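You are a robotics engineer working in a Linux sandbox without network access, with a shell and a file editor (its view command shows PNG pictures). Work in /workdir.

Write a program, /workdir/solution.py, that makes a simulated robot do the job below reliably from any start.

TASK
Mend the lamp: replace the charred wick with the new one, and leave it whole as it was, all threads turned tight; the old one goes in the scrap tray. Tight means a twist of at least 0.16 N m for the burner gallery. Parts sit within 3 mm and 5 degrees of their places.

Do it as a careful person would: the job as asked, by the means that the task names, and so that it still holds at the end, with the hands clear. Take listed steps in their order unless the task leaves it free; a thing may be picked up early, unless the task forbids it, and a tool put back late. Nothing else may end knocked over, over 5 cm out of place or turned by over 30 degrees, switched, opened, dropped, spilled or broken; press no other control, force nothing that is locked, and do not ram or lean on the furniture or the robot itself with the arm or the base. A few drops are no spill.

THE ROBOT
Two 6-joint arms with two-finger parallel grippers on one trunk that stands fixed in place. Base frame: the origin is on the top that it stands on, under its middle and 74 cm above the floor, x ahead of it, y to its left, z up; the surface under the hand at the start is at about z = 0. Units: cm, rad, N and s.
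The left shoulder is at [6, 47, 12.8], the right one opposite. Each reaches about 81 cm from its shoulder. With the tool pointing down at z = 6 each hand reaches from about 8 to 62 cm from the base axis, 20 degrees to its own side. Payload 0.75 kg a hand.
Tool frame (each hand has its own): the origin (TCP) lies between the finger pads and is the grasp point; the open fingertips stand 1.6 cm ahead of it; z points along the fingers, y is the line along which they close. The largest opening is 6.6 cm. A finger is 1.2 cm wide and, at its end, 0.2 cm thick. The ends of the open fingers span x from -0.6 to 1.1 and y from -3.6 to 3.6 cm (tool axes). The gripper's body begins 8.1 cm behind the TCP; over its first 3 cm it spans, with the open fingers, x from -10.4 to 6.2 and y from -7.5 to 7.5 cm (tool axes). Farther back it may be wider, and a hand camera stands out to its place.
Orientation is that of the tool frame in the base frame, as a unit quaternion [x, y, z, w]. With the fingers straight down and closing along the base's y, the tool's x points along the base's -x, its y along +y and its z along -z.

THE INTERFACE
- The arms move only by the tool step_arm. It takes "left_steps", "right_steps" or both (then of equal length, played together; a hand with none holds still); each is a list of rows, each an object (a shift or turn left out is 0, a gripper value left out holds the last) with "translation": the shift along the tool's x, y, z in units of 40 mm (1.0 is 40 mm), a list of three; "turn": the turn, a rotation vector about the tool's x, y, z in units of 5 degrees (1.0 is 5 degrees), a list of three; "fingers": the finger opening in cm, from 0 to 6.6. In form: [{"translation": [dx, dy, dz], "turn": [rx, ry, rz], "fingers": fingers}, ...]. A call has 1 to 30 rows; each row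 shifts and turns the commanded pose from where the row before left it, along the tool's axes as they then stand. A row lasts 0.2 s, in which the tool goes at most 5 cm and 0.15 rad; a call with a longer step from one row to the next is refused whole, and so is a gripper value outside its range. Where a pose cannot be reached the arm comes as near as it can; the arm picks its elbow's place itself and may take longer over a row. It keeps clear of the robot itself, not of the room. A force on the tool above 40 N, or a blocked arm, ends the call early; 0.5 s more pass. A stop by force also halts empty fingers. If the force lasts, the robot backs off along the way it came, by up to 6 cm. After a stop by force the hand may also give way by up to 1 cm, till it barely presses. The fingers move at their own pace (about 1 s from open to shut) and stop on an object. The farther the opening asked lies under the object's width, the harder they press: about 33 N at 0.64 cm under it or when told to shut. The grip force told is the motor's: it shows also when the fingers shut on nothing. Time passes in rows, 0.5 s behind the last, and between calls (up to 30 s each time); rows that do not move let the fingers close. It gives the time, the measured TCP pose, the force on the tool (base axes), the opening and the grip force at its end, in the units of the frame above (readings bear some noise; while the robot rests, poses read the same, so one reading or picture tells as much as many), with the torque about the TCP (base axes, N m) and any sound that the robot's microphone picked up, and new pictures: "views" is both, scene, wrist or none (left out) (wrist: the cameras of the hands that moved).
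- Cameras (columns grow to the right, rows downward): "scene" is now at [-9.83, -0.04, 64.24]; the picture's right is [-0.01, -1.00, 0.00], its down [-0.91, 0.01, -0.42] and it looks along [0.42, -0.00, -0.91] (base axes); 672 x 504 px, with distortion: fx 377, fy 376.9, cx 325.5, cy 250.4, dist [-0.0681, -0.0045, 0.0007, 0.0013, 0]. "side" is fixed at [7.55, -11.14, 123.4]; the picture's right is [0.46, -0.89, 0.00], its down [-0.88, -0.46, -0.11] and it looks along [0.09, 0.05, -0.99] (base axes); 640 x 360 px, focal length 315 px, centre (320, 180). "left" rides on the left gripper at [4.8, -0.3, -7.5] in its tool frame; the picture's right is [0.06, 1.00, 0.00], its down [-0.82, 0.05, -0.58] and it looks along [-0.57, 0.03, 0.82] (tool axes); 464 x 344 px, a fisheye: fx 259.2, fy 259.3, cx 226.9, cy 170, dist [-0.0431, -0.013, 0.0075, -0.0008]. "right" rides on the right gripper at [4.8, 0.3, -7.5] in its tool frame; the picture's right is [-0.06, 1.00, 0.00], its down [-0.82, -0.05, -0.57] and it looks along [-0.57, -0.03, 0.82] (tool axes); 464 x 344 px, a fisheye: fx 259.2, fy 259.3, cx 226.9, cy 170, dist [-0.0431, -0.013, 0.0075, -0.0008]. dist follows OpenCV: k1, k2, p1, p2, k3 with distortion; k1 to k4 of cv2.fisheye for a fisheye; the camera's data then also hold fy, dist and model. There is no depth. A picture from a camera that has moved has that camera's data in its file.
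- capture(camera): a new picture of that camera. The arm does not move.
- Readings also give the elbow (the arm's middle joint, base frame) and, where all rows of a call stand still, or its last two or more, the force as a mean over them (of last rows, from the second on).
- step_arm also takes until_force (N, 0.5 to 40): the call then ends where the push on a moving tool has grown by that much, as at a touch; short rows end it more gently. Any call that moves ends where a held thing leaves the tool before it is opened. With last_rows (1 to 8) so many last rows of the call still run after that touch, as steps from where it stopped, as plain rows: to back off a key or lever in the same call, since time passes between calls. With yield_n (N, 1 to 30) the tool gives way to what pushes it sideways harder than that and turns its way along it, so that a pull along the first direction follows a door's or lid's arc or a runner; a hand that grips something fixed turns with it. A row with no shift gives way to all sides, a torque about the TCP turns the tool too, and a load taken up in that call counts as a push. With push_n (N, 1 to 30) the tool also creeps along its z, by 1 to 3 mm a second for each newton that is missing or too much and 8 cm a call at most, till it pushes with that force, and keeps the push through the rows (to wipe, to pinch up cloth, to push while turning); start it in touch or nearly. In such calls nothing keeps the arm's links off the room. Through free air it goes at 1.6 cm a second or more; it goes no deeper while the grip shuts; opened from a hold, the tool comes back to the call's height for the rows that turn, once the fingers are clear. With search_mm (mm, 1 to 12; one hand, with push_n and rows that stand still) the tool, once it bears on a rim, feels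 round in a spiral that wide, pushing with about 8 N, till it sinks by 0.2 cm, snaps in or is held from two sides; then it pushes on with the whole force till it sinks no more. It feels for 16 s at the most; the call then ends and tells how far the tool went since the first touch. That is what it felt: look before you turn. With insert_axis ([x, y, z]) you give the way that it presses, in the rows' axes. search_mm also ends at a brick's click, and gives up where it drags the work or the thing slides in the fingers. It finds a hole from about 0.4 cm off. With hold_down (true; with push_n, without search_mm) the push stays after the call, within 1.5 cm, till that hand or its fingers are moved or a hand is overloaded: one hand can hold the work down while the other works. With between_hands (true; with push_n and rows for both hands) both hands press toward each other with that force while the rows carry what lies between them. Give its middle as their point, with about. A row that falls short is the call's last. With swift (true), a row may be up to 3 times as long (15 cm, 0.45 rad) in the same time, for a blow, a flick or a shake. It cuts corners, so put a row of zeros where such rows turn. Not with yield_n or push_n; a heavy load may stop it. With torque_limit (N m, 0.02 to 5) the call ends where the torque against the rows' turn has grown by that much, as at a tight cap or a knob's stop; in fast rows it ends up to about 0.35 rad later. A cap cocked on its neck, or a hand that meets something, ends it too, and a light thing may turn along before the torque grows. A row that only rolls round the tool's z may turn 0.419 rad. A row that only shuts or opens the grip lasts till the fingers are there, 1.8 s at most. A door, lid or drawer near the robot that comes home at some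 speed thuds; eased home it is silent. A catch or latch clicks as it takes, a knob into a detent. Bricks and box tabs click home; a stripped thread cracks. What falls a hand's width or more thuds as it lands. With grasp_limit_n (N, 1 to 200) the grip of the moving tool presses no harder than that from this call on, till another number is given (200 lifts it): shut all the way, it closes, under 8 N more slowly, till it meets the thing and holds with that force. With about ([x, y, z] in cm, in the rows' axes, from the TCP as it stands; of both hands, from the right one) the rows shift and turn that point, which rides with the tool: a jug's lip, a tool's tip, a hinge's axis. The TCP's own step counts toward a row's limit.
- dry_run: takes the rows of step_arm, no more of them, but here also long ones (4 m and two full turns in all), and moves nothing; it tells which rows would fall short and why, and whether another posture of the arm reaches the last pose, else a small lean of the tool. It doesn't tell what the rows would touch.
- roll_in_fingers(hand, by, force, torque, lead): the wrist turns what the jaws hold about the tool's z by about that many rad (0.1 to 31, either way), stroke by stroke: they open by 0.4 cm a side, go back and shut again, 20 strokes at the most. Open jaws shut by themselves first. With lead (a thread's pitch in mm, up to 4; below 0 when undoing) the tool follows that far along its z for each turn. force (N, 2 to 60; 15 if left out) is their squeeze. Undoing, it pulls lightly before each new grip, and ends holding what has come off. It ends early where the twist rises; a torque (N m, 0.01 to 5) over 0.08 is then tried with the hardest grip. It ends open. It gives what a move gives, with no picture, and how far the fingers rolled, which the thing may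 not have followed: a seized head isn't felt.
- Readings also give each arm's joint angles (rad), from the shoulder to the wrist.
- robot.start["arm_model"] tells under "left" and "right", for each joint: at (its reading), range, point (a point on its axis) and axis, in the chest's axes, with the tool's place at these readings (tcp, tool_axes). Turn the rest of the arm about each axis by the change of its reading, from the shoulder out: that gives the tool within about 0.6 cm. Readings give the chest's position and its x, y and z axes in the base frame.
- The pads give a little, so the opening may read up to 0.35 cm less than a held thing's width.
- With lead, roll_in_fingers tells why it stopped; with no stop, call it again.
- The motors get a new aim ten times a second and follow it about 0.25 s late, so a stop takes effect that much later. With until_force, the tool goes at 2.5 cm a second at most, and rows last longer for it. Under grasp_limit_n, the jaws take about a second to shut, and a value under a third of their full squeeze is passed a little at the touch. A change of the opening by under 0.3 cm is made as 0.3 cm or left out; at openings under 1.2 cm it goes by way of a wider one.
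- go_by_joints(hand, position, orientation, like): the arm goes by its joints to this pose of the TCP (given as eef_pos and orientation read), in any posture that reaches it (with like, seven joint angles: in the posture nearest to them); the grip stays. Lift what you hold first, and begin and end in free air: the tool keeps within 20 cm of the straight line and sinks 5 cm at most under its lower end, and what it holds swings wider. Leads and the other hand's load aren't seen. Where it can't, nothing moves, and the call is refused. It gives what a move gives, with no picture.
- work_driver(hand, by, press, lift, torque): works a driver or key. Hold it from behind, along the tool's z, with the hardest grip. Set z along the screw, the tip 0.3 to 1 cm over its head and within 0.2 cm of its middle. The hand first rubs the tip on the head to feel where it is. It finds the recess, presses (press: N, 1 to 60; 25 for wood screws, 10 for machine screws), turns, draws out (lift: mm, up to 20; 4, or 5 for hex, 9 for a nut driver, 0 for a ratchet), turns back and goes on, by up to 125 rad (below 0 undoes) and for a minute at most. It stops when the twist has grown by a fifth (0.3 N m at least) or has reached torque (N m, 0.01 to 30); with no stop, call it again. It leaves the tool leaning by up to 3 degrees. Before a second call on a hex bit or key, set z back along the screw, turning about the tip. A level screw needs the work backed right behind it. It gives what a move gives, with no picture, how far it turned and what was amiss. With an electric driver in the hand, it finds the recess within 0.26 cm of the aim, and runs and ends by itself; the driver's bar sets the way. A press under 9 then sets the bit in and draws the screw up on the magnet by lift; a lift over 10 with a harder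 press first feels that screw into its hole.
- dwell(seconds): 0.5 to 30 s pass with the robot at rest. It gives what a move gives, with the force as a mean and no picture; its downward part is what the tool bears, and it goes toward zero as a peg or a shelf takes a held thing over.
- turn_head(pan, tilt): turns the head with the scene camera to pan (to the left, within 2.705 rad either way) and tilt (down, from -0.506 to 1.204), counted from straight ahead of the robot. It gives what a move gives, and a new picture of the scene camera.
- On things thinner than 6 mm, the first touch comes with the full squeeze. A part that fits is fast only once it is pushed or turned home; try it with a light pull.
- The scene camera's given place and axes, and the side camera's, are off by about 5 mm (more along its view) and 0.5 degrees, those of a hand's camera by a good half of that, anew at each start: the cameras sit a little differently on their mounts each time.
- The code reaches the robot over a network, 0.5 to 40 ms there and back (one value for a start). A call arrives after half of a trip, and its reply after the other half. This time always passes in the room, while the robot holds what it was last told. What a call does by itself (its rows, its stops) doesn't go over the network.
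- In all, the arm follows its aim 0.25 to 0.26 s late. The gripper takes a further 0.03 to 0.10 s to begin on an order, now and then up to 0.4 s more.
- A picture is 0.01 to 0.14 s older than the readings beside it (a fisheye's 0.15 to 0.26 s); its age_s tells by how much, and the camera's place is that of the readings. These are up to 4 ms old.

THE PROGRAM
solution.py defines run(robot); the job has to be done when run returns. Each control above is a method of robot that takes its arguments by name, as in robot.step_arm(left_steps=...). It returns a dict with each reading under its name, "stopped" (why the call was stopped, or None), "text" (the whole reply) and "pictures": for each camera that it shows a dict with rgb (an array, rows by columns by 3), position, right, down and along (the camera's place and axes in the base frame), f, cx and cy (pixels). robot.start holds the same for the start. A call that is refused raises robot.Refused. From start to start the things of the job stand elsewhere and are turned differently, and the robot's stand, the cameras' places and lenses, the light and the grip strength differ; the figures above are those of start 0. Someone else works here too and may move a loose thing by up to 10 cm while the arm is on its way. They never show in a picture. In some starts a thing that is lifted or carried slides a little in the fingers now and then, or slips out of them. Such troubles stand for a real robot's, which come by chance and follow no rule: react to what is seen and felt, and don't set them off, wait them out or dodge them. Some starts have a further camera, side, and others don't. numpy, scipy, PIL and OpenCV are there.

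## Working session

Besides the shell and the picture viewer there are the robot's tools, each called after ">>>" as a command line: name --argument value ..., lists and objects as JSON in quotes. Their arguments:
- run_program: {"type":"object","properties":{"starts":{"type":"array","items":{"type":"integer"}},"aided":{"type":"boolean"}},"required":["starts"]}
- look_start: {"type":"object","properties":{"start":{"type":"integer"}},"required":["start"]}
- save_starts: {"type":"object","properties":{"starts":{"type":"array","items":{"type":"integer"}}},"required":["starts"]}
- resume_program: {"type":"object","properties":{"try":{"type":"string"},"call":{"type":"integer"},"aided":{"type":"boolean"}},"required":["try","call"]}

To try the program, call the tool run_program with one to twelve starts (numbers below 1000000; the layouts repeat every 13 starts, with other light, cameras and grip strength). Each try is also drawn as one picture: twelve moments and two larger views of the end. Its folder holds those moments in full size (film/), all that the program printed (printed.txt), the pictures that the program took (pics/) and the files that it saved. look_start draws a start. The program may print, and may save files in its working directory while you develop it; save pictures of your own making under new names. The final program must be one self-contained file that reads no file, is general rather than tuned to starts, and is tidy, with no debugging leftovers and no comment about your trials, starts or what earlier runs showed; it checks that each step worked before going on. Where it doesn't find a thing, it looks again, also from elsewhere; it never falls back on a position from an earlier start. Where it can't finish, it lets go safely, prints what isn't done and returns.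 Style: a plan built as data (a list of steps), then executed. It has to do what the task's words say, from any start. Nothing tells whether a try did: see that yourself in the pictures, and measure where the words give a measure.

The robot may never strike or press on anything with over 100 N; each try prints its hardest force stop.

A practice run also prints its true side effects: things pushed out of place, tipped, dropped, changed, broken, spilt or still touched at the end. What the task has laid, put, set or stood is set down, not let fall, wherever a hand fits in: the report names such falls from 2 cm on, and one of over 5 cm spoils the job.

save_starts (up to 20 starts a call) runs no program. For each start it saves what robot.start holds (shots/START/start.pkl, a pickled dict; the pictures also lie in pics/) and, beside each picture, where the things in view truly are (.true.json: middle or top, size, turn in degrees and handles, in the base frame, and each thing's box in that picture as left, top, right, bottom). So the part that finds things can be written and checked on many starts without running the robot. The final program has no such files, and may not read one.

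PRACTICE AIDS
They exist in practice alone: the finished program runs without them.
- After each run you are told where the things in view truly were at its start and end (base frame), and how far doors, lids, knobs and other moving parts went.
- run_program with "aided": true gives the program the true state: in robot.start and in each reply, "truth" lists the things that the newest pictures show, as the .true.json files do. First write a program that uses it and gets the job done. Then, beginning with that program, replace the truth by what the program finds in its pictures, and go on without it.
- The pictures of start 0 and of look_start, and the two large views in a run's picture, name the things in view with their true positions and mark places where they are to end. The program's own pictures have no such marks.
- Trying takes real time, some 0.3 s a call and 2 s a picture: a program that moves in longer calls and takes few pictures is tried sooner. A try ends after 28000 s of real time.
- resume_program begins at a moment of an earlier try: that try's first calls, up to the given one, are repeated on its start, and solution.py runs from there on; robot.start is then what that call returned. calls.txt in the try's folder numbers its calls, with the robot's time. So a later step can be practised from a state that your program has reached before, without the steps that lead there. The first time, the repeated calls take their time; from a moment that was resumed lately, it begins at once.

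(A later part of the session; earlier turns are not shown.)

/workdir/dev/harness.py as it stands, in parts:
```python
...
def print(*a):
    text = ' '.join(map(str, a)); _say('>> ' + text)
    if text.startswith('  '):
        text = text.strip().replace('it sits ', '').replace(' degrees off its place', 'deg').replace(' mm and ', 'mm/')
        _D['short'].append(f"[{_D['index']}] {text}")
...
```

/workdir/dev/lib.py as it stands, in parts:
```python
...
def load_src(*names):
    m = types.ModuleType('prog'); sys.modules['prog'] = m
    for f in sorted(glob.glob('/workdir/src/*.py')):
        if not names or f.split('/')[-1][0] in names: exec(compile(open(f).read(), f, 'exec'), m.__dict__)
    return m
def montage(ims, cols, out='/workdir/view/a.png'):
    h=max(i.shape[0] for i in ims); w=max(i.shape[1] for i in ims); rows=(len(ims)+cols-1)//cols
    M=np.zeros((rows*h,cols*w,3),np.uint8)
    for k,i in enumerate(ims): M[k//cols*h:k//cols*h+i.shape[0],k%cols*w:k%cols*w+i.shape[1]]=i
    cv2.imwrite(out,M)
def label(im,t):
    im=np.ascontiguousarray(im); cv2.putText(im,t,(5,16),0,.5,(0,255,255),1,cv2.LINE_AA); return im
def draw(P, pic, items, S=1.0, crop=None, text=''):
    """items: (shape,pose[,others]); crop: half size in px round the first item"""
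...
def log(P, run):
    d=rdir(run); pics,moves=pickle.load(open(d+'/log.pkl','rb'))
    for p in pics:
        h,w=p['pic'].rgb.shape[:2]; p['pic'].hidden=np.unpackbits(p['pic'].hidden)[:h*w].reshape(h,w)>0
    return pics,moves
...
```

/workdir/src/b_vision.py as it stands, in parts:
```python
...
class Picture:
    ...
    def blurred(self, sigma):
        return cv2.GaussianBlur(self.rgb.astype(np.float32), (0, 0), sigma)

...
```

```bash
cd /workdir; grep -n "spot\|^==" runs/044_start27/detail.txt | head -40; sed -n '/^== 11/,$p' runs/044_start27/detail.txt | cut -c1-230 | head -40
```

```text
1:== 0 at call 0 t=None cpu=0
16:== 1 at call 7 t=None cpu=9
35:== 2 at call 20 t=63.1 cpu=13
54:== 3 at call 33 t=114.0 cpu=18
74:     spot [33.23  5.34  0.  ]
83:== 4 at call 80 t=191.0 cpu=23
100:     spot [44.88 -0.64  0.  ]
109:== 5 at call 117 t=251.5 cpu=29
119:== 6 at call 135 t=289.7 cpu=29
137:     spot [ 29.66 -40.65   0.  ]
146:== 7 at call 171 t=348.7 cpu=33
184:== 8 at call 285 t=576.9 cpu=35
190:     spot [32.05 -6.09  0.  ]
199:== 9 at call 309 t=617.4 cpu=38
230:== 10 at call 348 t=691.6 cpu=42
250:== 11 at call 402 t=771.7 cpu=44
== 11 at call 402 t=771.7 cpu=44
>> put the burner gallery on
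     [403] right travel [32.28 -5.83  8.31] z [ 0.  0. -1.] q [58. 29. 75.  1. 73. -0.] err [0.3  0.14 0.13]
     sight2.0 #45 burner gallery: at [34.22 -5.88  1.66] moved [ 1.94 -0.05 -0.14] tilt [ 0.24 -0.4 ] n=38 share=0.20 | err [-7.68  1.12 -0.34] true tilt 0
     sight12.0 #45 burner gallery: at [41.57 -7.64  1.55] moved [ 9.3  -1.81 -0.25] tilt [2.01 3.16] n=35 share=0.88 | err [-0.33 -0.64 -0.45] true tilt 0
>>   the hand cannot get at the burner gallery
     sight12.0 #46 lamp: at [17.1  -7.16  6.6 ] moved [ 0.28 -0.1  -0.4 ] tilt [ 0.15 -0.1 ] n=202 share=0.87 | err [-0.   -0.36 -0.4 ] true tilt 0
     pattern tray 0.47 [ 21.3 -27.5   0. ] 248 | err [-0.3 -0.2] yaw -114.0
     pattern tray 0.45 [ 21.4 -27.4   0. ] 248 | err [-0.2 -0.1] yaw -114.0
     sight12.0 #46 holder: at [-4.26 21.34  0.33] moved [ 0.02  0.06 -0.47] tilt [-0.02 -0.01] n=36 share=0.92
>>   the hand cannot get at the burner gallery
     sight12.0 #47 lamp: at [17.08 -7.16  6.64] moved [ 0.26 -0.1  -0.36] tilt [ 0.15 -0.09] n=201 share=0.86 | err [-0.02 -0.36 -0.36] true tilt 0
     pattern tray 0.47 [ 21.3 -27.5   0. ] 248 | err [-0.3 -0.2] yaw -114.0
     pattern tray 0.45 [ 21.4 -27.4   0. ] 248 | err [-0.2 -0.1] yaw -114.0
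     sight12.0 #47 holder: at [-4.31 21.2   0.67] moved [-0.03 -0.08 -0.13] tilt [-0.02 -0.01] n=34 share=0.87
>>   the hand cannot get at the burner gallery
     sight12.0 #48 lamp: at [17.09 -7.16  6.61] moved [ 0.28 -0.1  -0.39] tilt [ 0.15 -0.09] n=202 share=0.87 | err [-0.01 -0.36 -0.39] true tilt 0
     pattern tray 0.47 [ 21.3 -27.5   0. ] 248 | err [-0.3 -0.2] yaw -114.0
     pattern tray 0.45 [ 21.4 -27.4   0. ] 248 | err [-0.2 -0.1] yaw -114.0
     sight12.0 #48 holder: at [-4.31 21.2   0.66] moved [-0.03 -0.08 -0.14] tilt [-0.02 -0.01] n=35 share=0.90
>>   the hand cannot get at the burner gallery
     sight12.0 #49 lamp: at [17.07 -7.16  6.65] moved [ 0.25 -0.1  -0.35] tilt [ 0.12 -0.08] n=204 share=0.87 | err [-0.03 -0.36 -0.35] true tilt 0
     pattern tray 0.47 [ 21.3 -27.5   0. ] 248 | err [-0.3 -0.2] yaw -114.0
     pattern tray 0.45 [ 21.4 -27.4   0. ] 248 | err [-0.2 -0.1] yaw -114.0
     sight12.0 #49 holder: at [-4.25 21.34  0.34] moved [ 0.03  0.06 -0.46] tilt [-0.01 -0.  ] n=34 share=0.89
>> put down what is in the hand
>> let go of the lamp's foot
     [415] left move [16.73  0.23  4.39] err [ 0.54  0.44 -2.14] mm F [-0.07  1.1  -5.52]
     [416] left move [16.5   4.12  6.14] err [-0.46 -0.29 -0.52] mm F [ 1.93 -7.14 -6.04]
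     [419] left travel [29.99 47.01 36.  ] z [ 0.34  0.   -0.94] q [  5. -28. 111.  14.  75. -16.] err [ 2.87 -6.75 -8.13]
>> stand clear
     [421] right travel [ 29.99 -46.99  36.  ] z [ 0.34  0.   -0.94] q [  0. -32.  95.   2.  93.   0.] err [-0.68  0.23  0.46]
```

View /workdir/runs/044_start27/film.png

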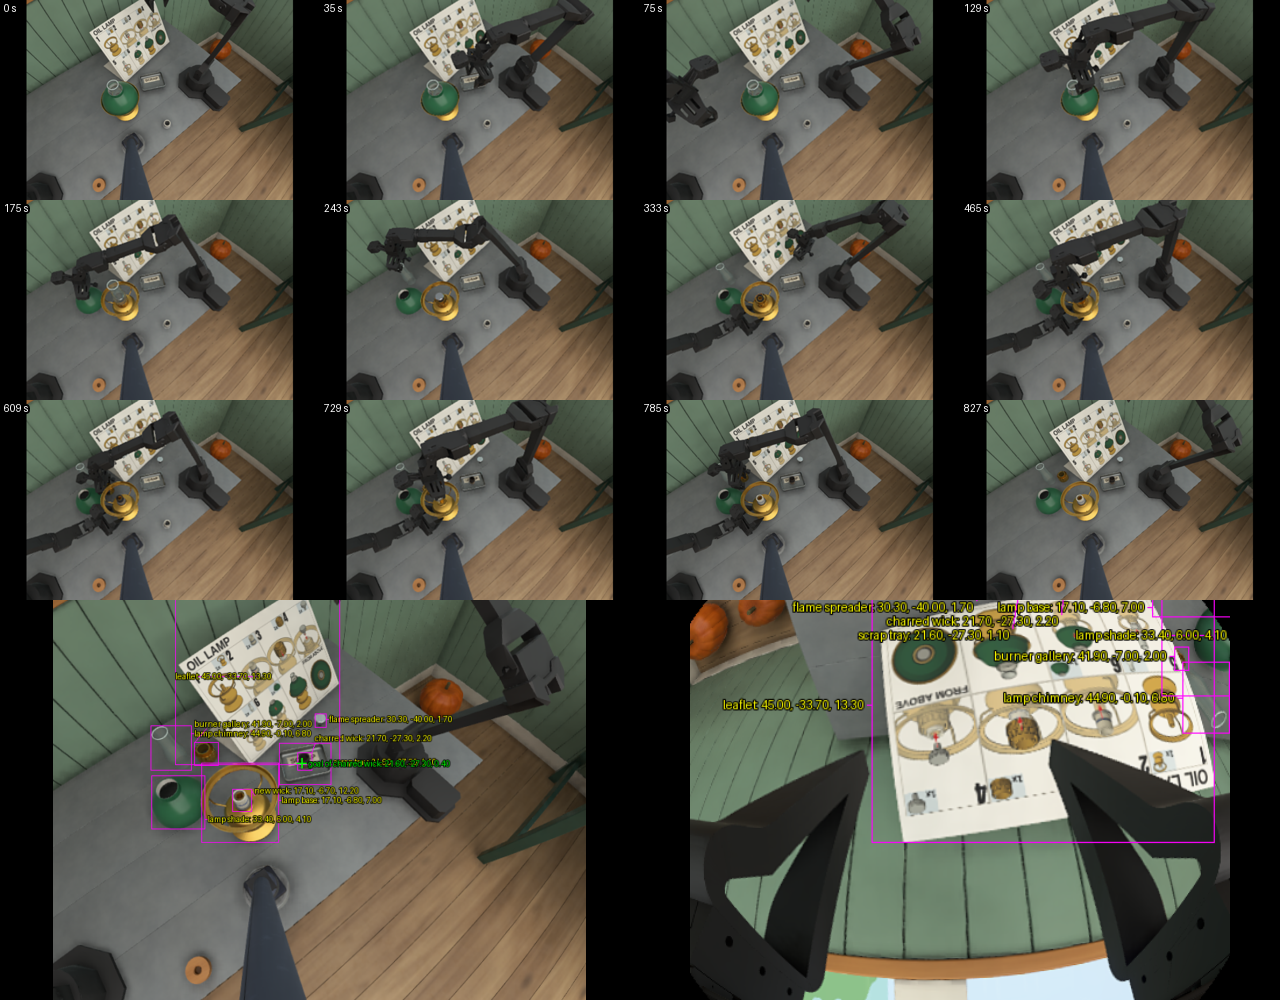

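```bash
cd /workdir; for s in 20 21 22 23 24 25 26 27 28 29 30 31; do echo "--- $s"; grep -n "^>>  \|stopped=[^N]" runs/044_start$s/detail.txt | grep -v "it sits" | cut -c1-160| head -5; python - <<E
import re
for l in open('runs/044_start$s/detail.txt'):
    m=re.match(r'\s+(sight\S+|fit) #(\d+) ([a-z ]+): at \[(.*?)\] moved \[(.*?)\].*share=(\S+)',l)
    if m:
        v=[float(x) for x in m[5].split()]; at=[float(x) for x in m[4].split()]
        if float(m[6])>.7 and int(m[2])>12 and ((v[0]**2+v[1]**2)**.5>2.5 or (abs(v[2])>.6 and m[3]!='holder' and m[3]!='new wick' and m[3]!='lamp')): print(l[:170].rstrip())
E
done
```

```text
--- 20
--- 21
--- 22
     sight2.0 #40 charred wick: at [ 12.43 -22.96   2.05] moved [ 0.04  0.17 -0.75] tilt [-0.4  -0.06] n=21 share=0.84 | err [-0.47 -0.26 -0.15] true tilt 0
--- 23
     sight2.0 #40 charred wick: at [ 10.93 -25.73   2.02] moved [ 0.14  0.21 -0.65] tilt [0.05 0.06] n=21 share=0.95 | err [-0.17  0.47 -0.18] true tilt 0
     sight0.8 #68 shade: at [13.68 -5.17 30.21] moved [ 0.   -0.02 -0.64] tilt [-0.13  0.21] n=277 share=1.00 | err [-0.62  0.33 -0.09] true tilt 0
--- 24
--- 25
--- 26
     sight12.0 #45 burner gallery: at [ -5.41 -22.69   1.95] moved [-2.18  6.53 -0.03] tilt [-0.16  0.55] n=127 share=0.77 | err [-0.81  0.61 -0.05] true tilt 0
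     sight2.0 #68 charred wick: at [ 10.63 -23.17   1.35] moved [ 0.03  0.67 -0.97] tilt [-0.21 -0.47] n=19 share=0.76 | err [-0.67  0.43 -0.85] true tilt 0
--- 27
255:>>   the hand cannot get at the burner gallery
260:>>   the hand cannot get at the burner gallery
265:>>   the hand cannot get at the burner gallery
270:>>   the hand cannot get at the burner gallery
     sight12.0 #45 burner gallery: at [41.57 -7.64  1.55] moved [ 9.3  -1.81 -0.25] tilt [2.01 3.16] n=35 share=0.88 | err [-0.33 -0.64 -0.45] true tilt 0
--- 28
--- 29
--- 30
     sight2.0 #40 charred wick: at [ 21.83 -20.66   1.49] moved [ 0.17  0.02 -0.62] tilt [-0.62 -0.76] n=19 share=0.83 | err [ 0.03  0.04 -0.71] true tilt 0
--- 31
     sight2.0 #40 charred wick: at [ 14.57 -19.21   1.84] moved [ 0.18  0.27 -0.74] tilt [-0.35 -0.3 ] n=16 share=0.73 | err [-0.03 -0.31 -0.36] true tilt 0
```

```bash
cd /workdir; cat dev/lib.py; cat dev/mock.py; ls dev
```

```text
"""offline helpers: load src modules into one namespace, convert old logs"""
import sys, glob, pickle, json, types, numpy as np, cv2
np.set_printoptions(precision=2, suppress=True, linewidth=200)
def load_src(*names):
    m = types.ModuleType('prog'); sys.modules['prog'] = m
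    for f in sorted(glob.glob('/workdir/src/*.py')):
        if not names or f.split('/')[-1][0] in names: exec(compile(open(f).read(), f, 'exec'), m.__dict__)
    return m
def montage(ims, cols, out='/workdir/view/a.png'):
    h=max(i.shape[0] for i in ims); w=max(i.shape[1] for i in ims); rows=(len(ims)+cols-1)//cols
    M=np.zeros((rows*h,cols*w,3),np.uint8)
    for k,i in enumerate(ims): M[k//cols*h:k//cols*h+i.shape[0],k%cols*w:k%cols*w+i.shape[1]]=i
    cv2.imwrite(out,M)
def label(im,t):
    im=np.ascontiguousarray(im); cv2.putText(im,t,(5,16),0,.5,(0,255,255),1,cv2.LINE_AA); return im
def draw(P, pic, items, S=1.0, crop=None, text=''):
    """items: (shape,pose[,others]); crop: half size in px round the first item"""
    im = cv2.resize(pic.rgb[..., ::-1], None, fx=S, fy=S, interpolation=cv2.INTER_CUBIC); c=None
    for it in items:
        e = P.outline(pic, *it); e = e.only(pic.shows(e.pixels))
        if not len(e.points): continue
        if c is None: c=(e.pixels.min(0)+e.pixels.max(0))/2
        tg, g = P.seek_edges(pic.blurred(.6), e, 2); good=(g>0)&(np.linalg.norm(tg-e.pixels,axis=1)<1)
        for p, k in zip(e.pixels, good):
            cv2.circle(im, tuple(np.round(((p+.5)*S-.5)*16).astype(int)), 14, (255, 0, 255) if k else (0, 0, 255), -1, cv2.LINE_AA, 4)
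    if crop and c is not None:
        x0,y0=np.clip(c-crop,0,pic.size-2*crop); im=im[int(y0*S):int((y0+2*crop)*S),int(x0*S):int((x0+2*crop)*S)]
    return label(im[::-1, ::-1].copy() if pic.fisheye else im, text)
def old(P, run):
    sys.path.insert(0,'/workdir/dev'); import sol
    out=[]
    for tag,c in pickle.load(open(glob.glob(f'/workdir/runs/{run:03d}_*')[0]+'/log.pkl','rb')):
        p=P.Picture(dict(rgb=c.rgb,position=c.p,right=c.R[:,0],down=c.R[:,1],along=c.R[:,2],f=c.f[0],fy=c.f[1],cx=c.c[0],cy=c.c[1],model=c.model,dist=c.k))
        if getattr(c,'mask',None) is not None: p.hidden=c.mask
        p.truth={t['name']:t for t in (getattr(c,'truth',None) or [])}; p.tag=tag; p.mount=getattr(c,'mount',None); p.width=getattr(c,'width',None); p.id=f'{run}/{len(out)}'
        out.append(p)
    return out
def bundle(P, profs, views, sig, reaches=(6,4,3,2,2)):
    """views: [pic,pose,others]"""
    key=sorted({(p[0],p[1]) for pr in profs for p in pr}); V0=np.array(key,float); V=V0.copy()
    S=np.array([sig(*k) if k[0]>0 else (1e-4,1e-4) for k in key],float)
    cur=lambda d: [[(round(float(V[key.index(p[:2])][0]),d),round(float(V[key.index(p[:2])][1]),d))+tuple(p[2:]) for p in pr] for pr in profs]
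    segs=[(key.index(a[:2]),key.index(b[:2])) for pr in profs for a,b in zip(pr,pr[1:])]
    for reach in reaches:
        sh=P.Shape(*cur(4)); n=len(V)*2
        H=np.diag(1/S.ravel()**2); b=((V0-V)/S**2).ravel(); shares=[]
        for v in views:
            pic=v[0]; pose=P.fit_shape(pic,sh,v[1],v[2],reach,**(v[3] if len(v)>3 else {})); shares.append(pose.share)
            if len(v)<5: v[1]=pose
            if pose.count<8: continue
            e=P.outline(pic,sh,pose,v[2]); e=e.only(pic.shows(e.pixels)); tg,g=P.seek_edges(pic.blurred(.6),e,reach)
            X=e.points; G=np.stack([((pic.pixels(X+1e-3*a)-e.pixels)*e.normals).sum(1)*1e3 for a in np.eye(3)],1)
            F=P.frame_along(pose.axis); Y=X-pose.foot; Jp=np.c_[G,np.cross(Y,G)@F[:,:2]]; Gl=G@F; L=Y@F
            r=np.linalg.norm(L[:,:2],axis=1); gr=(Gl[:,:2]*L[:,:2]).sum(1)/r; rz=np.c_[r,L[:,2]]
            A=V[[s[0] for s in segs]]; B=V[[s[1] for s in segs]]
            u=np.clip(((rz[:,None]-A)*(B-A)).sum(-1)/np.maximum(((B-A)**2).sum(-1),1e-9),0,1); d=np.linalg.norm(A+u[...,None]*(B-A)-rz[:,None],axis=-1); k=d.argmin(1)
            Js=np.zeros((len(X),n))
            for i,kk in enumerate(k):
                for j,a in zip(segs[kk],(1-u[i,kk],u[i,kk])): Js[i,2*j]+=a*gr[i]; Js[i,2*j+1]+=a*Gl[i,2]
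            res=((tg-e.pixels)*e.normals).sum(1); w=np.minimum(g/8,1)/(1+(res/max(.7,reach/2))**2)
            pr=np.r_[[1/(v[3].get('shift',3) if len(v)>3 else 3)**2]*3,[1/np.radians(v[3].get('tilt',5) if len(v)>3 else 5)**2]*2]
            Ap=(Jp.T*w)@Jp+np.diag(pr); Bp=(Jp.T*w)@Js; K=np.linalg.solve(Ap,Bp)
            H+=(Js.T*w)@Js-Bp.T@K; b+=(Js.T*w)@res-K.T@((Jp.T*w)@res)
        V=V+np.linalg.solve(H,b).reshape(-1,2)
        print(reach,'share',np.round(np.mean(shares),3),end='; ')
    sd=np.sqrt(np.diag(np.linalg.inv(H))).reshape(-1,2); print()
    for pr in profs: print('  '.join(f"({V[key.index(p[:2])][0]:.2f}±{sd[key.index(p[:2])][0]:.2f},{V[key.index(p[:2])][1]:.2f}±{sd[key.index(p[:2])][1]:.2f})" for p in pr))
    print(cur(2)); return cur(3)
def rdir(run):
    r,_,s=str(run).partition('/'); return glob.glob(f'/workdir/runs/{int(r):03d}_start{s or "*"}')[0]
def log(P, run):
    d=rdir(run); pics,moves=pickle.load(open(d+'/log.pkl','rb'))
    for p in pics:
        h,w=p['pic'].rgb.shape[:2]; p['pic'].hidden=np.unpackbits(p['pic'].hidden)[:h*w].reshape(h,w)>0
    return pics,moves
def shape_of(P,n,whole=False):
    return P.WHOLE_LAMP if whole else P.BASE if n=='lamp' else P.HOLDER if n=='holder' else {p.name:p.shape for p in (P.SHADE,P.CHIMNEY,P.SPREADER,P.GALLERY,P.OLD_WICK,P.NEW_WICK)}[n]
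def chain_of(P,run,side):
    s=int(rdir(run).split('start')[-1]); return P.Chain(pickle.load(open(f'/workdir/shots/{s if s<33 else 0}/start.pkl','rb')),side)
def plot(series, cols=3, size=330, out='/workdir/view/a.png'):
    """series: list of (title, [(x,y),...])"""
    ims=[]; cs=[(255,255,255),(0,200,255),(255,120,0),(0,255,0),(255,0,255),(0,0,255),(255,255,0)]
    for t,sets in series:
        im=np.zeros((size,size,3),np.uint8); X=np.concatenate([s[0] for s in sets]); Y=np.concatenate([s[1] for s in sets])
        x0,x1,y0,y1=X.min(),X.max()+1e-9,Y.min(),Y.max()+1e-9
        f=lambda x,y:(int(20+(x-x0)/(x1-x0)*(size-40)),int(size-20-(y-y0)/(y1-y0)*(size-50)))
        cv2.line(im,f(0,y0),f(0,y1),(90,90,90)); cv2.line(im,f(x0,0),f(x1,0),(90,90,90))
        for k,(x,y) in enumerate(sets):
            for a,b in zip(x,y): cv2.circle(im,f(a,b),2,cs[k%7],-1)
        cv2.putText(im,f"{t} x {x0:.3g}..{x1:.3g} y {y0:.3g}..{y1:.3g}",(3,14),0,.42,(0,255,255),1,cv2.LINE_AA); ims.append(im)
    montage(ims,cols,out)
"""kinematic dry run of the plan on saved starts"""
from lib import *
import os, time, traceback
P=load_src(); UP=P.UP; norm=np.linalg.norm
def shot(s):
    st=pickle.load(open(f'/workdir/shots/{s}/start.pkl','rb'))
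    return st,{t['name']:t for f in glob.glob(f'/workdir/shots/{s}/pics/*.true.json') for t in json.load(open(f))['things']}
class Robot:
    class Refused(Exception): pass
    def __init__(self,st): self.start=st
_scan=P.Job.scan
def scanned(s,job,st,tr,fresh=False):
    f=f'/workdir/shots/{s}/scan2.pkl'
    if fresh or not os.path.exists(f):
        _scan(job,P.Picture(st['pictures']['scene']))
        w=job.loose.get(P.NEW_WICK)
        pickle.dump((job.lamp and job.lamp.foot,job.bench,job.leaflet,job.tray,job.holder and job.holder.foot,w and w.foot),open(f,'wb'))
    lamp,job.bench,job.leaflet,job.tray,h,w=pickle.load(open(f,'rb'))
    job.lamp=None if lamp is None else P.Pose(lamp,UP); job.holder=None if h is None else P.Pose(h,UP)
    if w is not None: job.loose[P.NEW_WICK]=P.Pose(w,UP)
S=dict(rows=0,log=[])
def follow(self,path,learn=True):
    S['rows']+=len(path)+4.5; self.q=self.order=path[-1].copy(); self.force=np.array([0,0,20.]); self.torque=np.array([0,0,.15+(S['job'].unwound<0)*.4])
def jaws(self,o,squeeze=200):
    self.opening=o if o else (S['part'].width if self.side=='right' else 0); S['rows']+=12
def feel(self,goal,frame,touch,beyond):
    self.follow(self.line(goal,frame,.2)); return 0.
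def press(self,place,frame,force): self.heard='x'
P.Arm.follow=follow; P.Arm.jaws=jaws; P.Arm.look=lambda s:'pic'; P.Arm.feel_down=feel; P.Arm.press=press
P.Job.see_lamp=lambda s,a,p:s.lamp
P.Job.see_part=lambda s,part,*a,**k:P.Sighting(*list(vars(s.pose_of(part)).values())[:2],100,1.)
P.fit_shape=lambda pic,sh,pose,*a,f=P.fit_shape,**k:P.Sighting(pose.foot,pose.axis,100,1.) if pic=='pic' else f(pic,sh,pose,*a,**k)
P.Job.scan=lambda s,p:None; P.Job.overviews=lambda s:iter(['pic'])
_ft=P.Job.find_tray; P.Job.find_tray=lambda s,p:True if p=='pic' else _ft(s,p)
P.print=lambda *a:None
_grip=P.Job.grip
def grip(s,part,*a): S['part']=part; _grip(s,part,*a)
P.Job.grip=grip
_route=P.plan_route
def route(arm,goal,room,load):
    t=time.time(); S['last']=(arm,goal,room,load); r=_route(arm,goal,room,load)
    path=np.array(P.eased_path(arm.q,r,1.0)); g=room.clearance(*arm.chain.balls(path,arm.opening,load))
    S['log'].append(f"{arm.side[0]}{len(r)}:{g.min():.1f}"+(f"/{time.time()-t:.0f}s" if time.time()-t>2 else '')); return r
P.plan_route=route
_spot=P.Job.free_spot
def spot(s):
    r=_spot(s); S['log'].append(f'spot({r[0]:.0f},{r[1]:.0f})'); return r
P.Job.free_spot=spot
_way=P.Job.way_to
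def way(s,part,pose):
    f=_way(s,part,pose); S['log'].append(f"way(l{np.degrees(np.arccos(-f[2,2])):.0f},s{(np.degrees(np.arctan2(-f[0,1],f[1,1]))-s.right.chain.heading(pose.foot)):.0f})"); return f
P.Job.way_to=way
def play(s,verbose=True,fresh=False,change=None):
    st,tr=shot(s); job=P.Job(Robot(st)); scanned(s,job,st,tr,fresh); S['job']=job; S['rows']=0
    e=lambda a,n:None if a is None else (a[:2]-np.array(tr[n]['centre'][:2])).round(1) if n in tr else a[:2]
    w=job.loose.get(P.NEW_WICK)
    print('START',s,'lamp',job.lamp and job.lamp.foot[:2],e(job.lamp and job.lamp.foot,'lamp base'),'wick',e(w and w.foot,'new wick'),'tray',e(job.tray and job.tray[0],'scrap tray'),'holder',e(job.holder and job.holder.foot,'wooden holder'),'leaflet',job.leaflet)
    if w is None: job.loose[P.NEW_WICK]=P.Pose(P.flat(tr['new wick']['centre']),UP)
    if job.tray is None: job.tray=[P.flat(tr['scrap tray']['centre']),tr['scrap tray']['yaw']]
    for index,(title,action,*args) in enumerate(P.PLAN):
        S['log']=[]
        if change: change(job,index)
        try:
            if action is P.Job.survey:
                for a in (job.left,job.right): job.stand_clear(a)
            elif action is P.Job.calibrate:
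                a=getattr(job,args[0]); n=sum(job.view_lamp(a,job.lamp.at(18),*v) is not None for v in P.LAMP_VIEWS)
                S['log'].append(f'views={n}'); job.stand_clear(a)
            else: action(job,*args)
        except P.Trouble as t:
            print('  FAIL',title,t,' '.join(S['log'])); return False
        if verbose: print('  ',title[:28].ljust(28),' '.join(S['log']))
    print('   ok',int(S['rows']*.2),'s'); return True
if __name__=='__main__':
    for s in sys.argv[2:]: play(int(s),'v' in sys.argv[1],'f' in sys.argv[1])
M0.pkl
b1.py
b2.py
ba.py
ba2.py
ba3.py
ba4.py
base.py
bench.py
build.sh
crop.py
devrun.py
e1.py
e10.py
e11.py
e12.py
e13.py
e14.py
e15.py
e16.py
e17.py
e18.py
e19.py
e2.py
e20.py
e21.py
e22.py
e23.py
e24.py
e25.py
e3.py
e4.py
e5.py
e6.py
e7.py
e8.py
e9.py
ev.py
fing.pkl
fingfit.py
fit.py
h1.py
hand.py
harness.py
k1.py
k2.py
k3.py
k4.py
k5.py
lampmove.py
lib.py
look1.py
look2.py
look3.py
look4.py
look5.py
look6.py
mask0.npy
mix.py
mk.sh
mock.py
mont.py
mv.py
obs0.pkl
s1.py
s2.py
s3.py
s4.py
sh1.py
show.py
sol.py
t.py
t2.py
t3.py
t4.py
t5.py
t6.py
u14.py
u21.py
x1.py
```

```bash
cd /workdir/dev; cat show.py; python show.py 43/11 2 3 4 7 8 9 14 15 16
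```

```text
from lib import *
P=load_src(); run=sys.argv[1]; pics,_=log(P,run); ims=[]
ids=[int(a) for a in sys.argv[2:]]; S=1.5 if len(ids)<=4 else 1.0
for i in ids:
    p=pics[i]; pic=p['pic']; last={}
    for n,whole,s,place,frame in p['fits']: last[n]=(shape_of(P,n,whole),s); pic=pic.seen_from(place,frame)
    items=[(sh,s,[o for m,o in last.items() if m!=n]) for n,(sh,s) in last.items()]
    ims.append(draw(P,pic,items,S,None,f"{i} {p['step'][:26]}"))
montage(ims,2 if len(ids)<=4 else 3)
```

View /workdir/view/a.png

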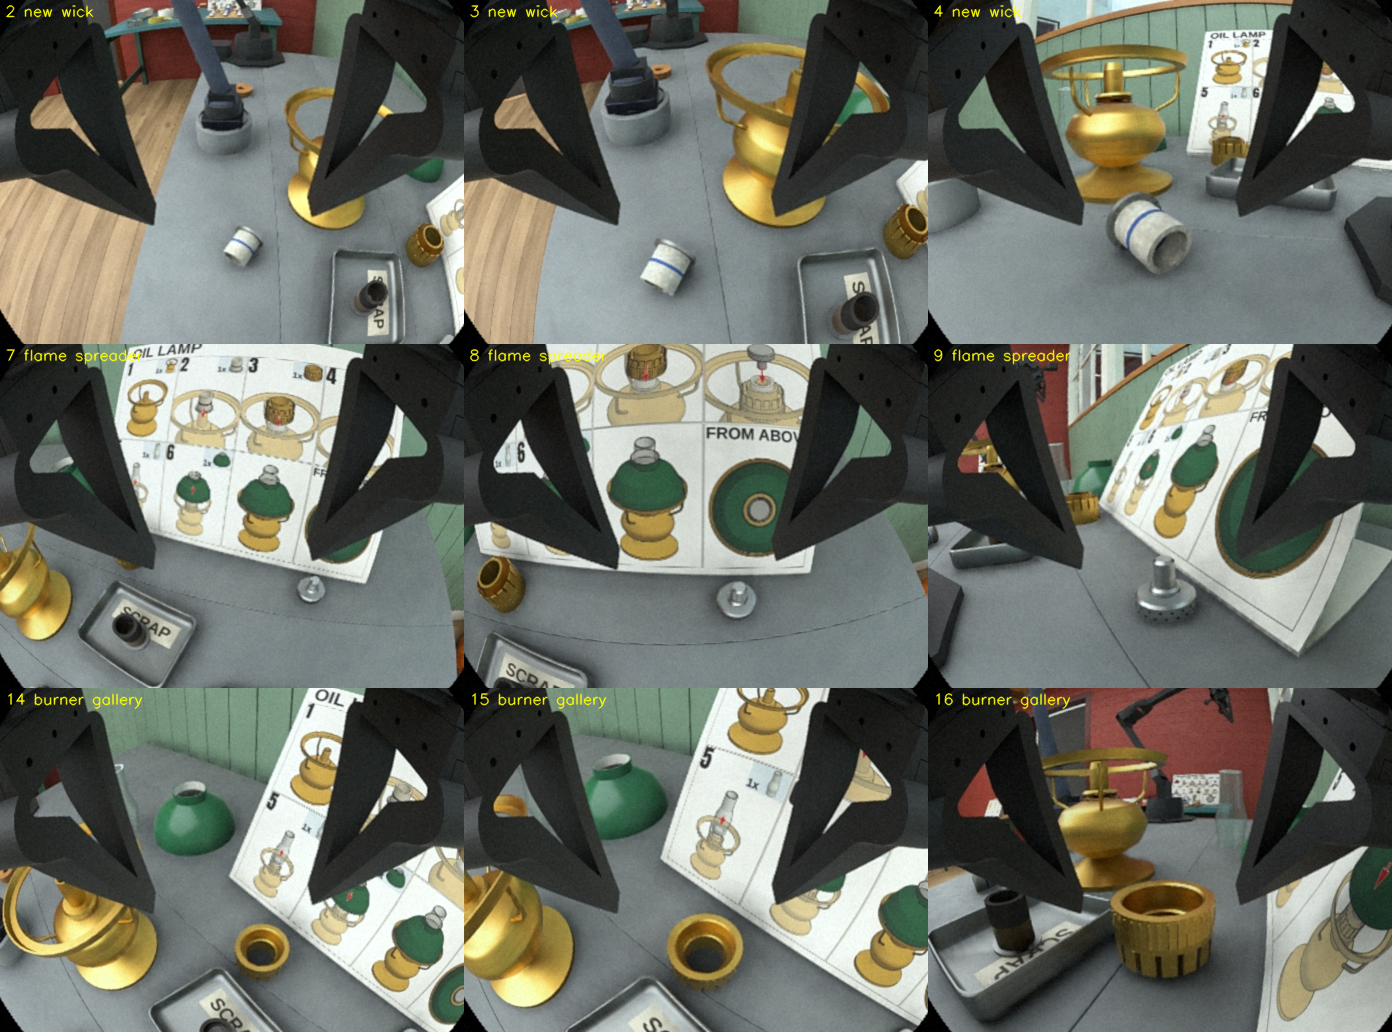

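```bash
cd /workdir/dev; python - <<'E'
from lib import *
P=load_src(); ims=[]
for run,ids in (('38/7',(3,4,5,6)),('37/7',(20,)),('43/11',(23,24,25,26))):
    pics,_=log(P,run)
    for i in ids:
        if i<len(pics):
            p=pics[i]; t=p['truth'].get('lamp chimney'); print(run,i,p['side'],t and (t['centre'],t['tilt'],t['yaw']))
            ims.append(draw(P,p['pic'],[],1 if p['pic'].fisheye else .69,None,f'{run} {i}'))
montage(ims,3)
ims=[]
for s in range(0,32,2):
    f=glob.glob(f'/workdir/shots/{s}/pics/*scene.png')
    if f: ims.append(label(cv2.resize(cv2.imread(f[0]),(336,252)),str(s)))
montage(ims,4,'/workdir/view/b.png')
E
```

```text
38/7 3 wide ([16.6, -14.2, 15.7], 109, -117.0)
38/7 4 right ([15.9, -15.0, 17.8], 77, -110.0)
38/7 5 right ([25.0, -23.6, 2.8], 96, 76.0)
38/7 6 right ([25.0, -23.6, 2.8], 96, 76.0)
37/7 20 right ([18.1, -13.4, 15.8], 101, -94.0)
43/11 23 right ([30.9, 5.8, 9.2], 0, -100.0)
43/11 24 right ([26.3, 15.0, 2.8], 96, 107.0)
43/11 25 wide ([26.3, 15.0, 2.8], 96, 107.0)
43/11 26 wide ([26.3, 15.0, 2.8], 96, 107.0)
```

View /workdir/view/a.png

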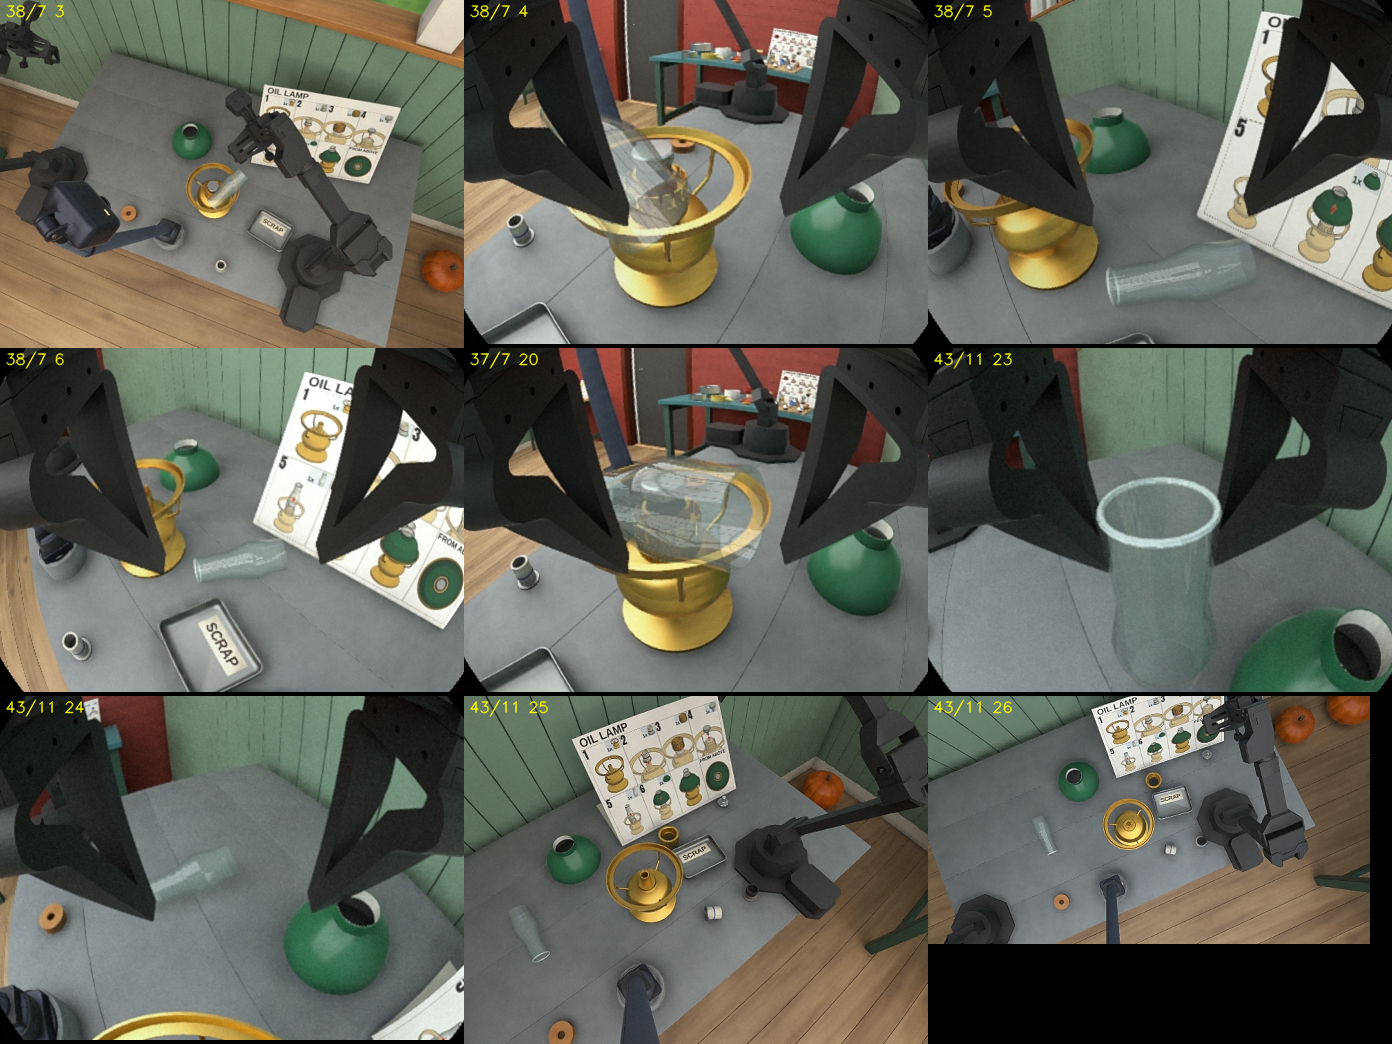

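View /workdir/view/b.png

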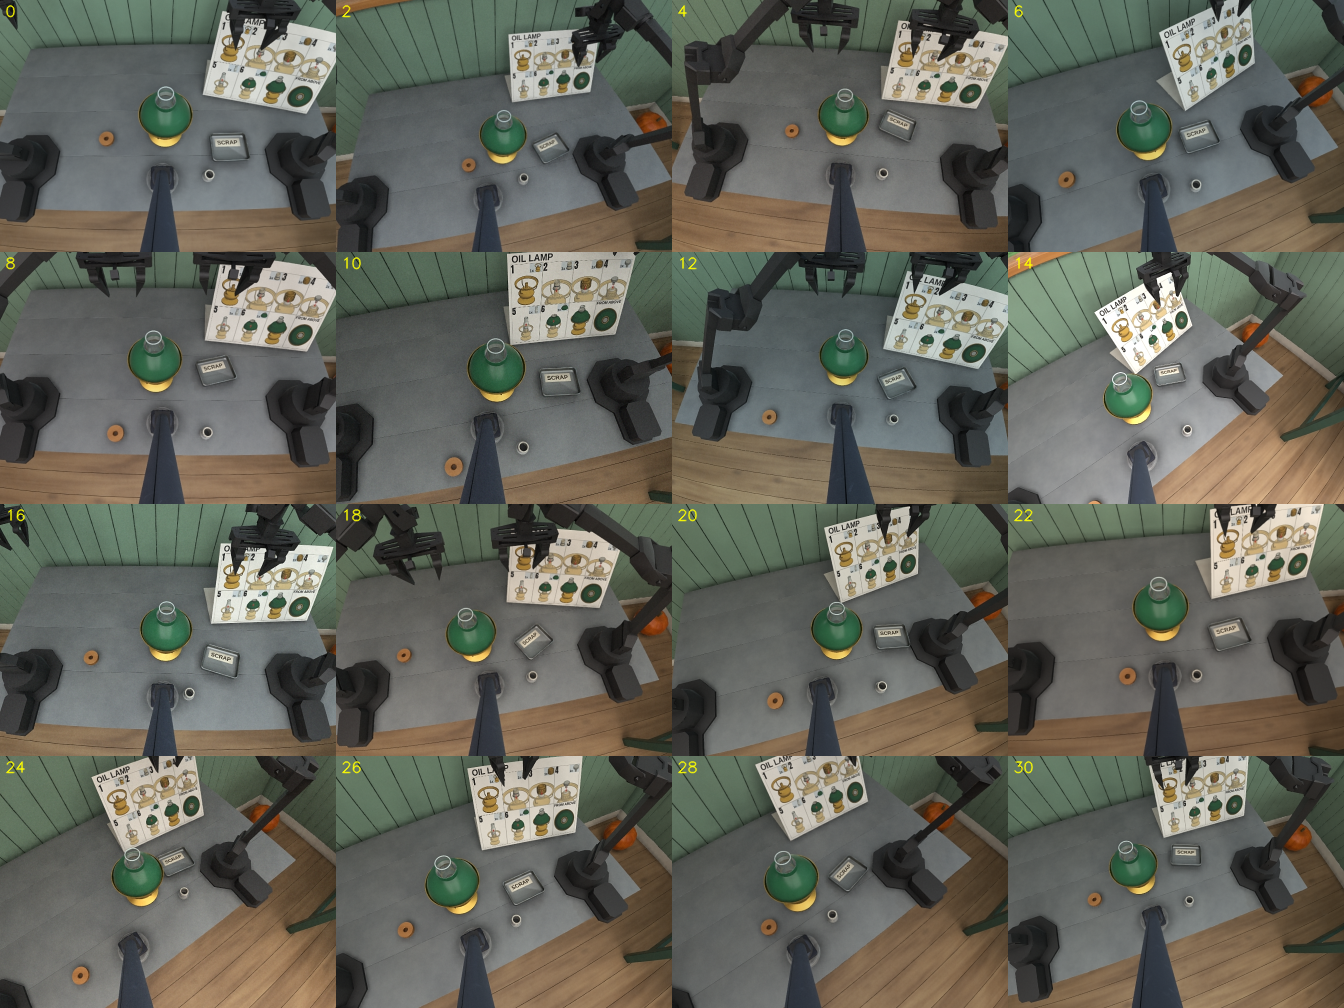

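```bash
cd /workdir/dev; cat > t7.py <<'E'
from lib import *
P=load_src(); ims=[]
for run,ids in (('38/7',(3,4,5,6)),('37/7',(20,)),('43/11',(23,24,25,26))):
    pics,_=log(P,run)
    for i in ids:
        pic=pics[i]['pic']; c=pic.blurred(1.2); 
        tot=c.sum(2,keepdims=True)+1; sat=(c.max(2)-c.min(2))/(c.max(2)+1)
        ok=(sat<.25)&(c.max(2)>70)&~pic.hidden
        g=np.median(c[ok],0); w=c/g
        e=(w@[-.62,.8,-.18])/np.maximum(w.mean(2),.6)
        im=np.clip(100+e*2000,0,255); im[(w.max(2)-w.min(2))/(w.max(2)+1e-3)>.45]=40; im[pic.hidden]=0
        im=np.dstack([im]*3).astype(np.uint8)
        im=im[::-1,::-1] if pic.fisheye else cv2.resize(im,None,fx=.69,fy=.69)
        ims.append(label(im,f'{run} {i} {g.round()}'))
montage(ims,3)
E
python t7.py
```

```text
(no output)
```

View /workdir/view/a.png

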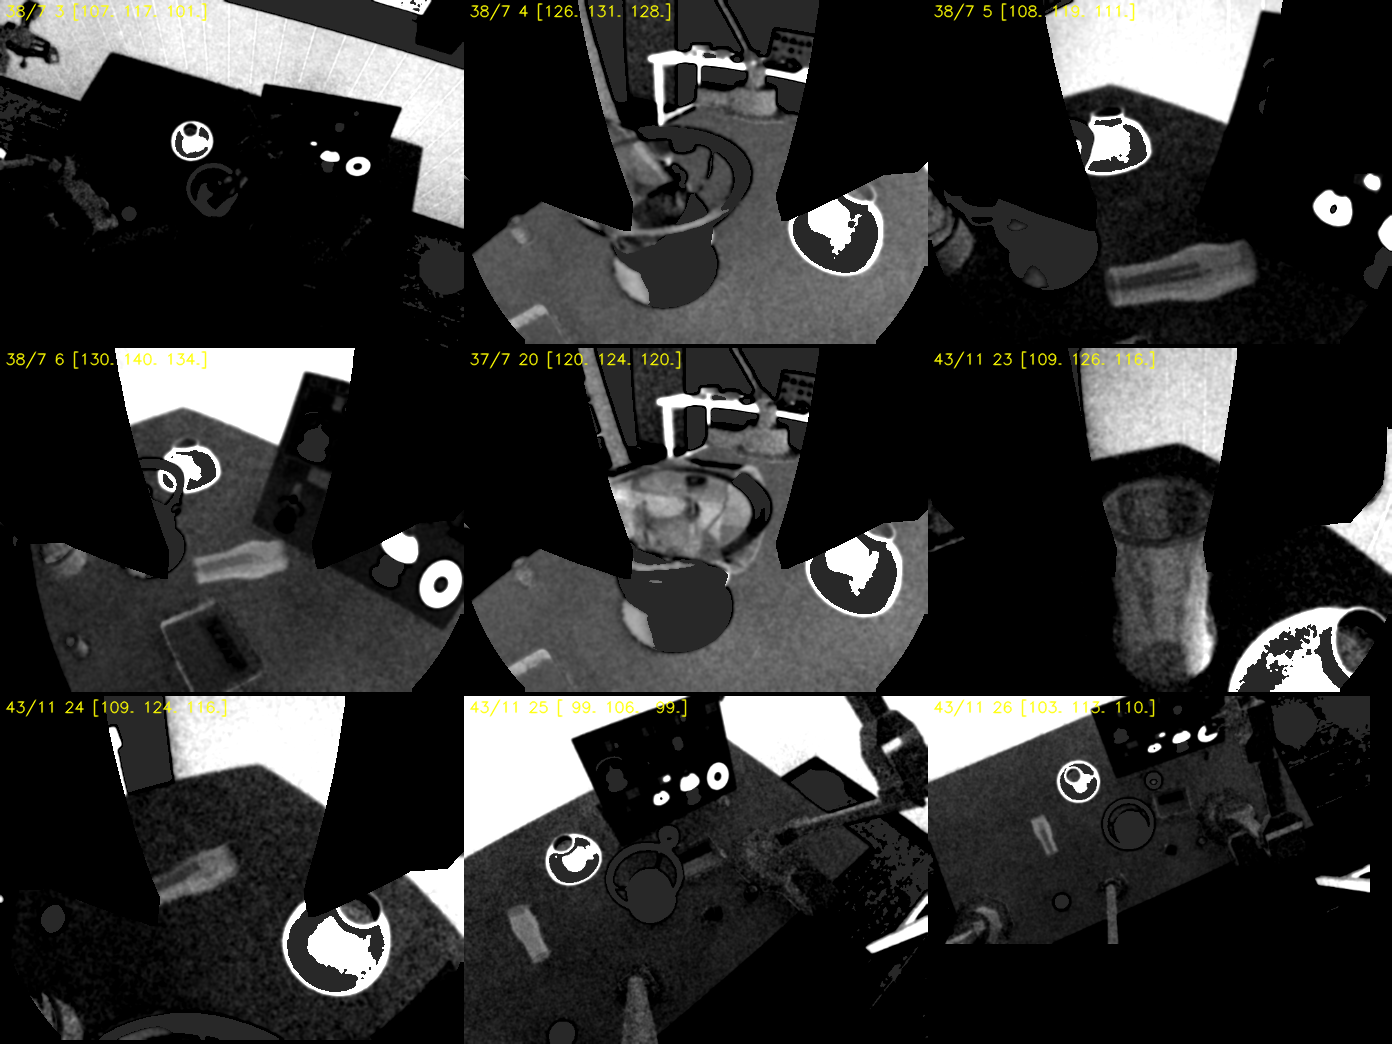

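```bash
cd /workdir/dev; python - <<'E'
from lib import *
P=load_src()
pics,_=log(P,'43/11')
for i in (3,25):
    for t in pics[i]['truth'].values(): print(i,t)
pics,_=log(P,'38/7')
print(pics[3]['truth']['lamp chimney'], pics[3]['pic'].frame.T)
E
cp -r /workdir/src /tmp/src_v3; cd /workdir; cat src/*.py > /tmp/solution_v3.py
```

```text
3 {'name': 'lamp base', 'centre': [16.6, -13.8, 7.0], 'size': [16.5, 16.5, 14.0], 'yaw': -88.0, 'tilt': 0, 'foot_top_z': [0.0, 14.0]}
3 {'name': 'new wick', 'centre': [3.9, -23.4, 1.7], 'size': [3.9, 3.7, 3.6], 'yaw': 128.0, 'tilt': 97, 'foot_top_z': [-1.0, 4.3]}
3 {'name': 'lamp chimney', 'centre': [30.9, 5.7, 6.8], 'size': [5.9, 5.9, 13.5], 'yaw': -100.0, 'tilt': 0, 'foot_top_z': [0.0, 13.5]}
3 {'name': 'lamp shade', 'centre': [40.2, -3.0, 4.1], 'size': [15.2, 15.2, 8.2], 'yaw': -112.0, 'tilt': 0, 'foot_top_z': [0.0, 8.2]}
3 {'name': 'burner gallery', 'centre': [30.6, -24.8, 2.0], 'size': [5.8, 5.8, 4.0], 'yaw': -152.0, 'tilt': 0, 'foot_top_z': [0.0, 4.0]}
3 {'name': 'flame spreader', 'centre': [29.1, -41.1, 1.7], 'size': [3.6, 3.6, 3.3], 'yaw': -147.0, 'tilt': 0, 'foot_top_z': [0.0, 3.3]}
3 {'name': 'charred wick', 'centre': [18.8, -31.1, 2.2], 'size': [3.9, 3.7, 3.6], 'yaw': -110.0, 'tilt': 0, 'foot_top_z': [0.4, 4.0]}
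3 {'name': 'scrap', 'top': [19.0, -31.1, 0.4], 'size': [12.4, 9.4], 'yaw': -99.0}
3 {'name': 'scrap tray', 'centre': [19.0, -31.1, 1.1], 'size': [13.0, 10.0, 2.2], 'yaw': -99.0, 'tilt': 0, 'foot_top_z': [0.0, 2.2]}
3 {'name': 'leaflet', 'centre': [43.7, -38.0, 13.3], 'size': [42.0, 19.3, 26.5], 'yaw': -94.0, 'tilt': 0, 'foot_top_z': [0.0, 26.5]}
25 {'name': 'lamp base', 'centre': [16.6, -13.8, 7.0], 'size': [16.5, 16.5, 14.0], 'yaw': -88.0, 'tilt': 0, 'foot_top_z': [0.0, 14.0]}
25 {'name': 'new wick', 'centre': [3.9, -23.4, 1.7], 'size': [3.9, 3.7, 3.6], 'yaw': 128.0, 'tilt': 97, 'foot_top_z': [-1.0, 4.3]}
25 {'name': 'lamp chimney', 'centre': [26.3, 15.0, 2.8], 'size': [5.9, 5.9, 13.5], 'yaw': 107.0, 'tilt': 96, 'foot_top_z': [-1.7, 7.2]}
25 {'name': 'lamp shade', 'centre': [40.3, -3.0, 4.1], 'size': [15.2, 15.2, 8.2], 'yaw': -112.0, 'tilt': 0, 'foot_top_z': [0.0, 8.2]}
25 {'name': 'burner gallery', 'centre': [28.7, -28.1, 2.0], 'size': [5.8, 5.8, 4.0], 'yaw': 68.0, 'tilt': 180, 'foot_top_z': [0.0, 4.0]}
25 {'name': 'flame spreader', 'centre': [30.2, -50.3, 1.7], 'size': [3.6, 3.6, 3.3], 'yaw': 74.0, 'tilt': 180, 'foot_top_z': [0.0, 3.3]}
25 {'name': 'charred wick', 'centre': [2.1, -34.8, 1.8], 'size': [3.9, 3.7, 3.6], 'yaw': -52.0, 'tilt': 0, 'foot_top_z': [0.0, 3.6]}
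25 {'name': 'scrap', 'top': [19.0, -31.1, 0.4], 'size': [12.4, 9.4], 'yaw': -99.0}
25 {'name': 'leaflet', 'centre': [43.7, -38.0, 13.3], 'size': [42.0, 19.3, 26.5], 'yaw': -94.0, 'tilt': 0, 'foot_top_z': [0.0, 26.5]}
25 {'name': 'scrap tray', 'centre': [19.0, -31.1, 1.1], 'size': [13.0, 10.0, 2.2], 'yaw': -99.0, 'tilt': 0, 'foot_top_z': [0.0, 2.2]}
{'name': 'lamp chimney', 'centre': [16.6, -14.2, 15.7], 'size': [5.9, 5.9, 13.5], 'yaw': -117.0, 'tilt': 109, 'foot_top_z': [10.5, 20.9]} [[ 0.35 -0.94 -0.  ]
 [-0.87 -0.32 -0.38]
 [ 0.35  0.13 -0.93]]
```

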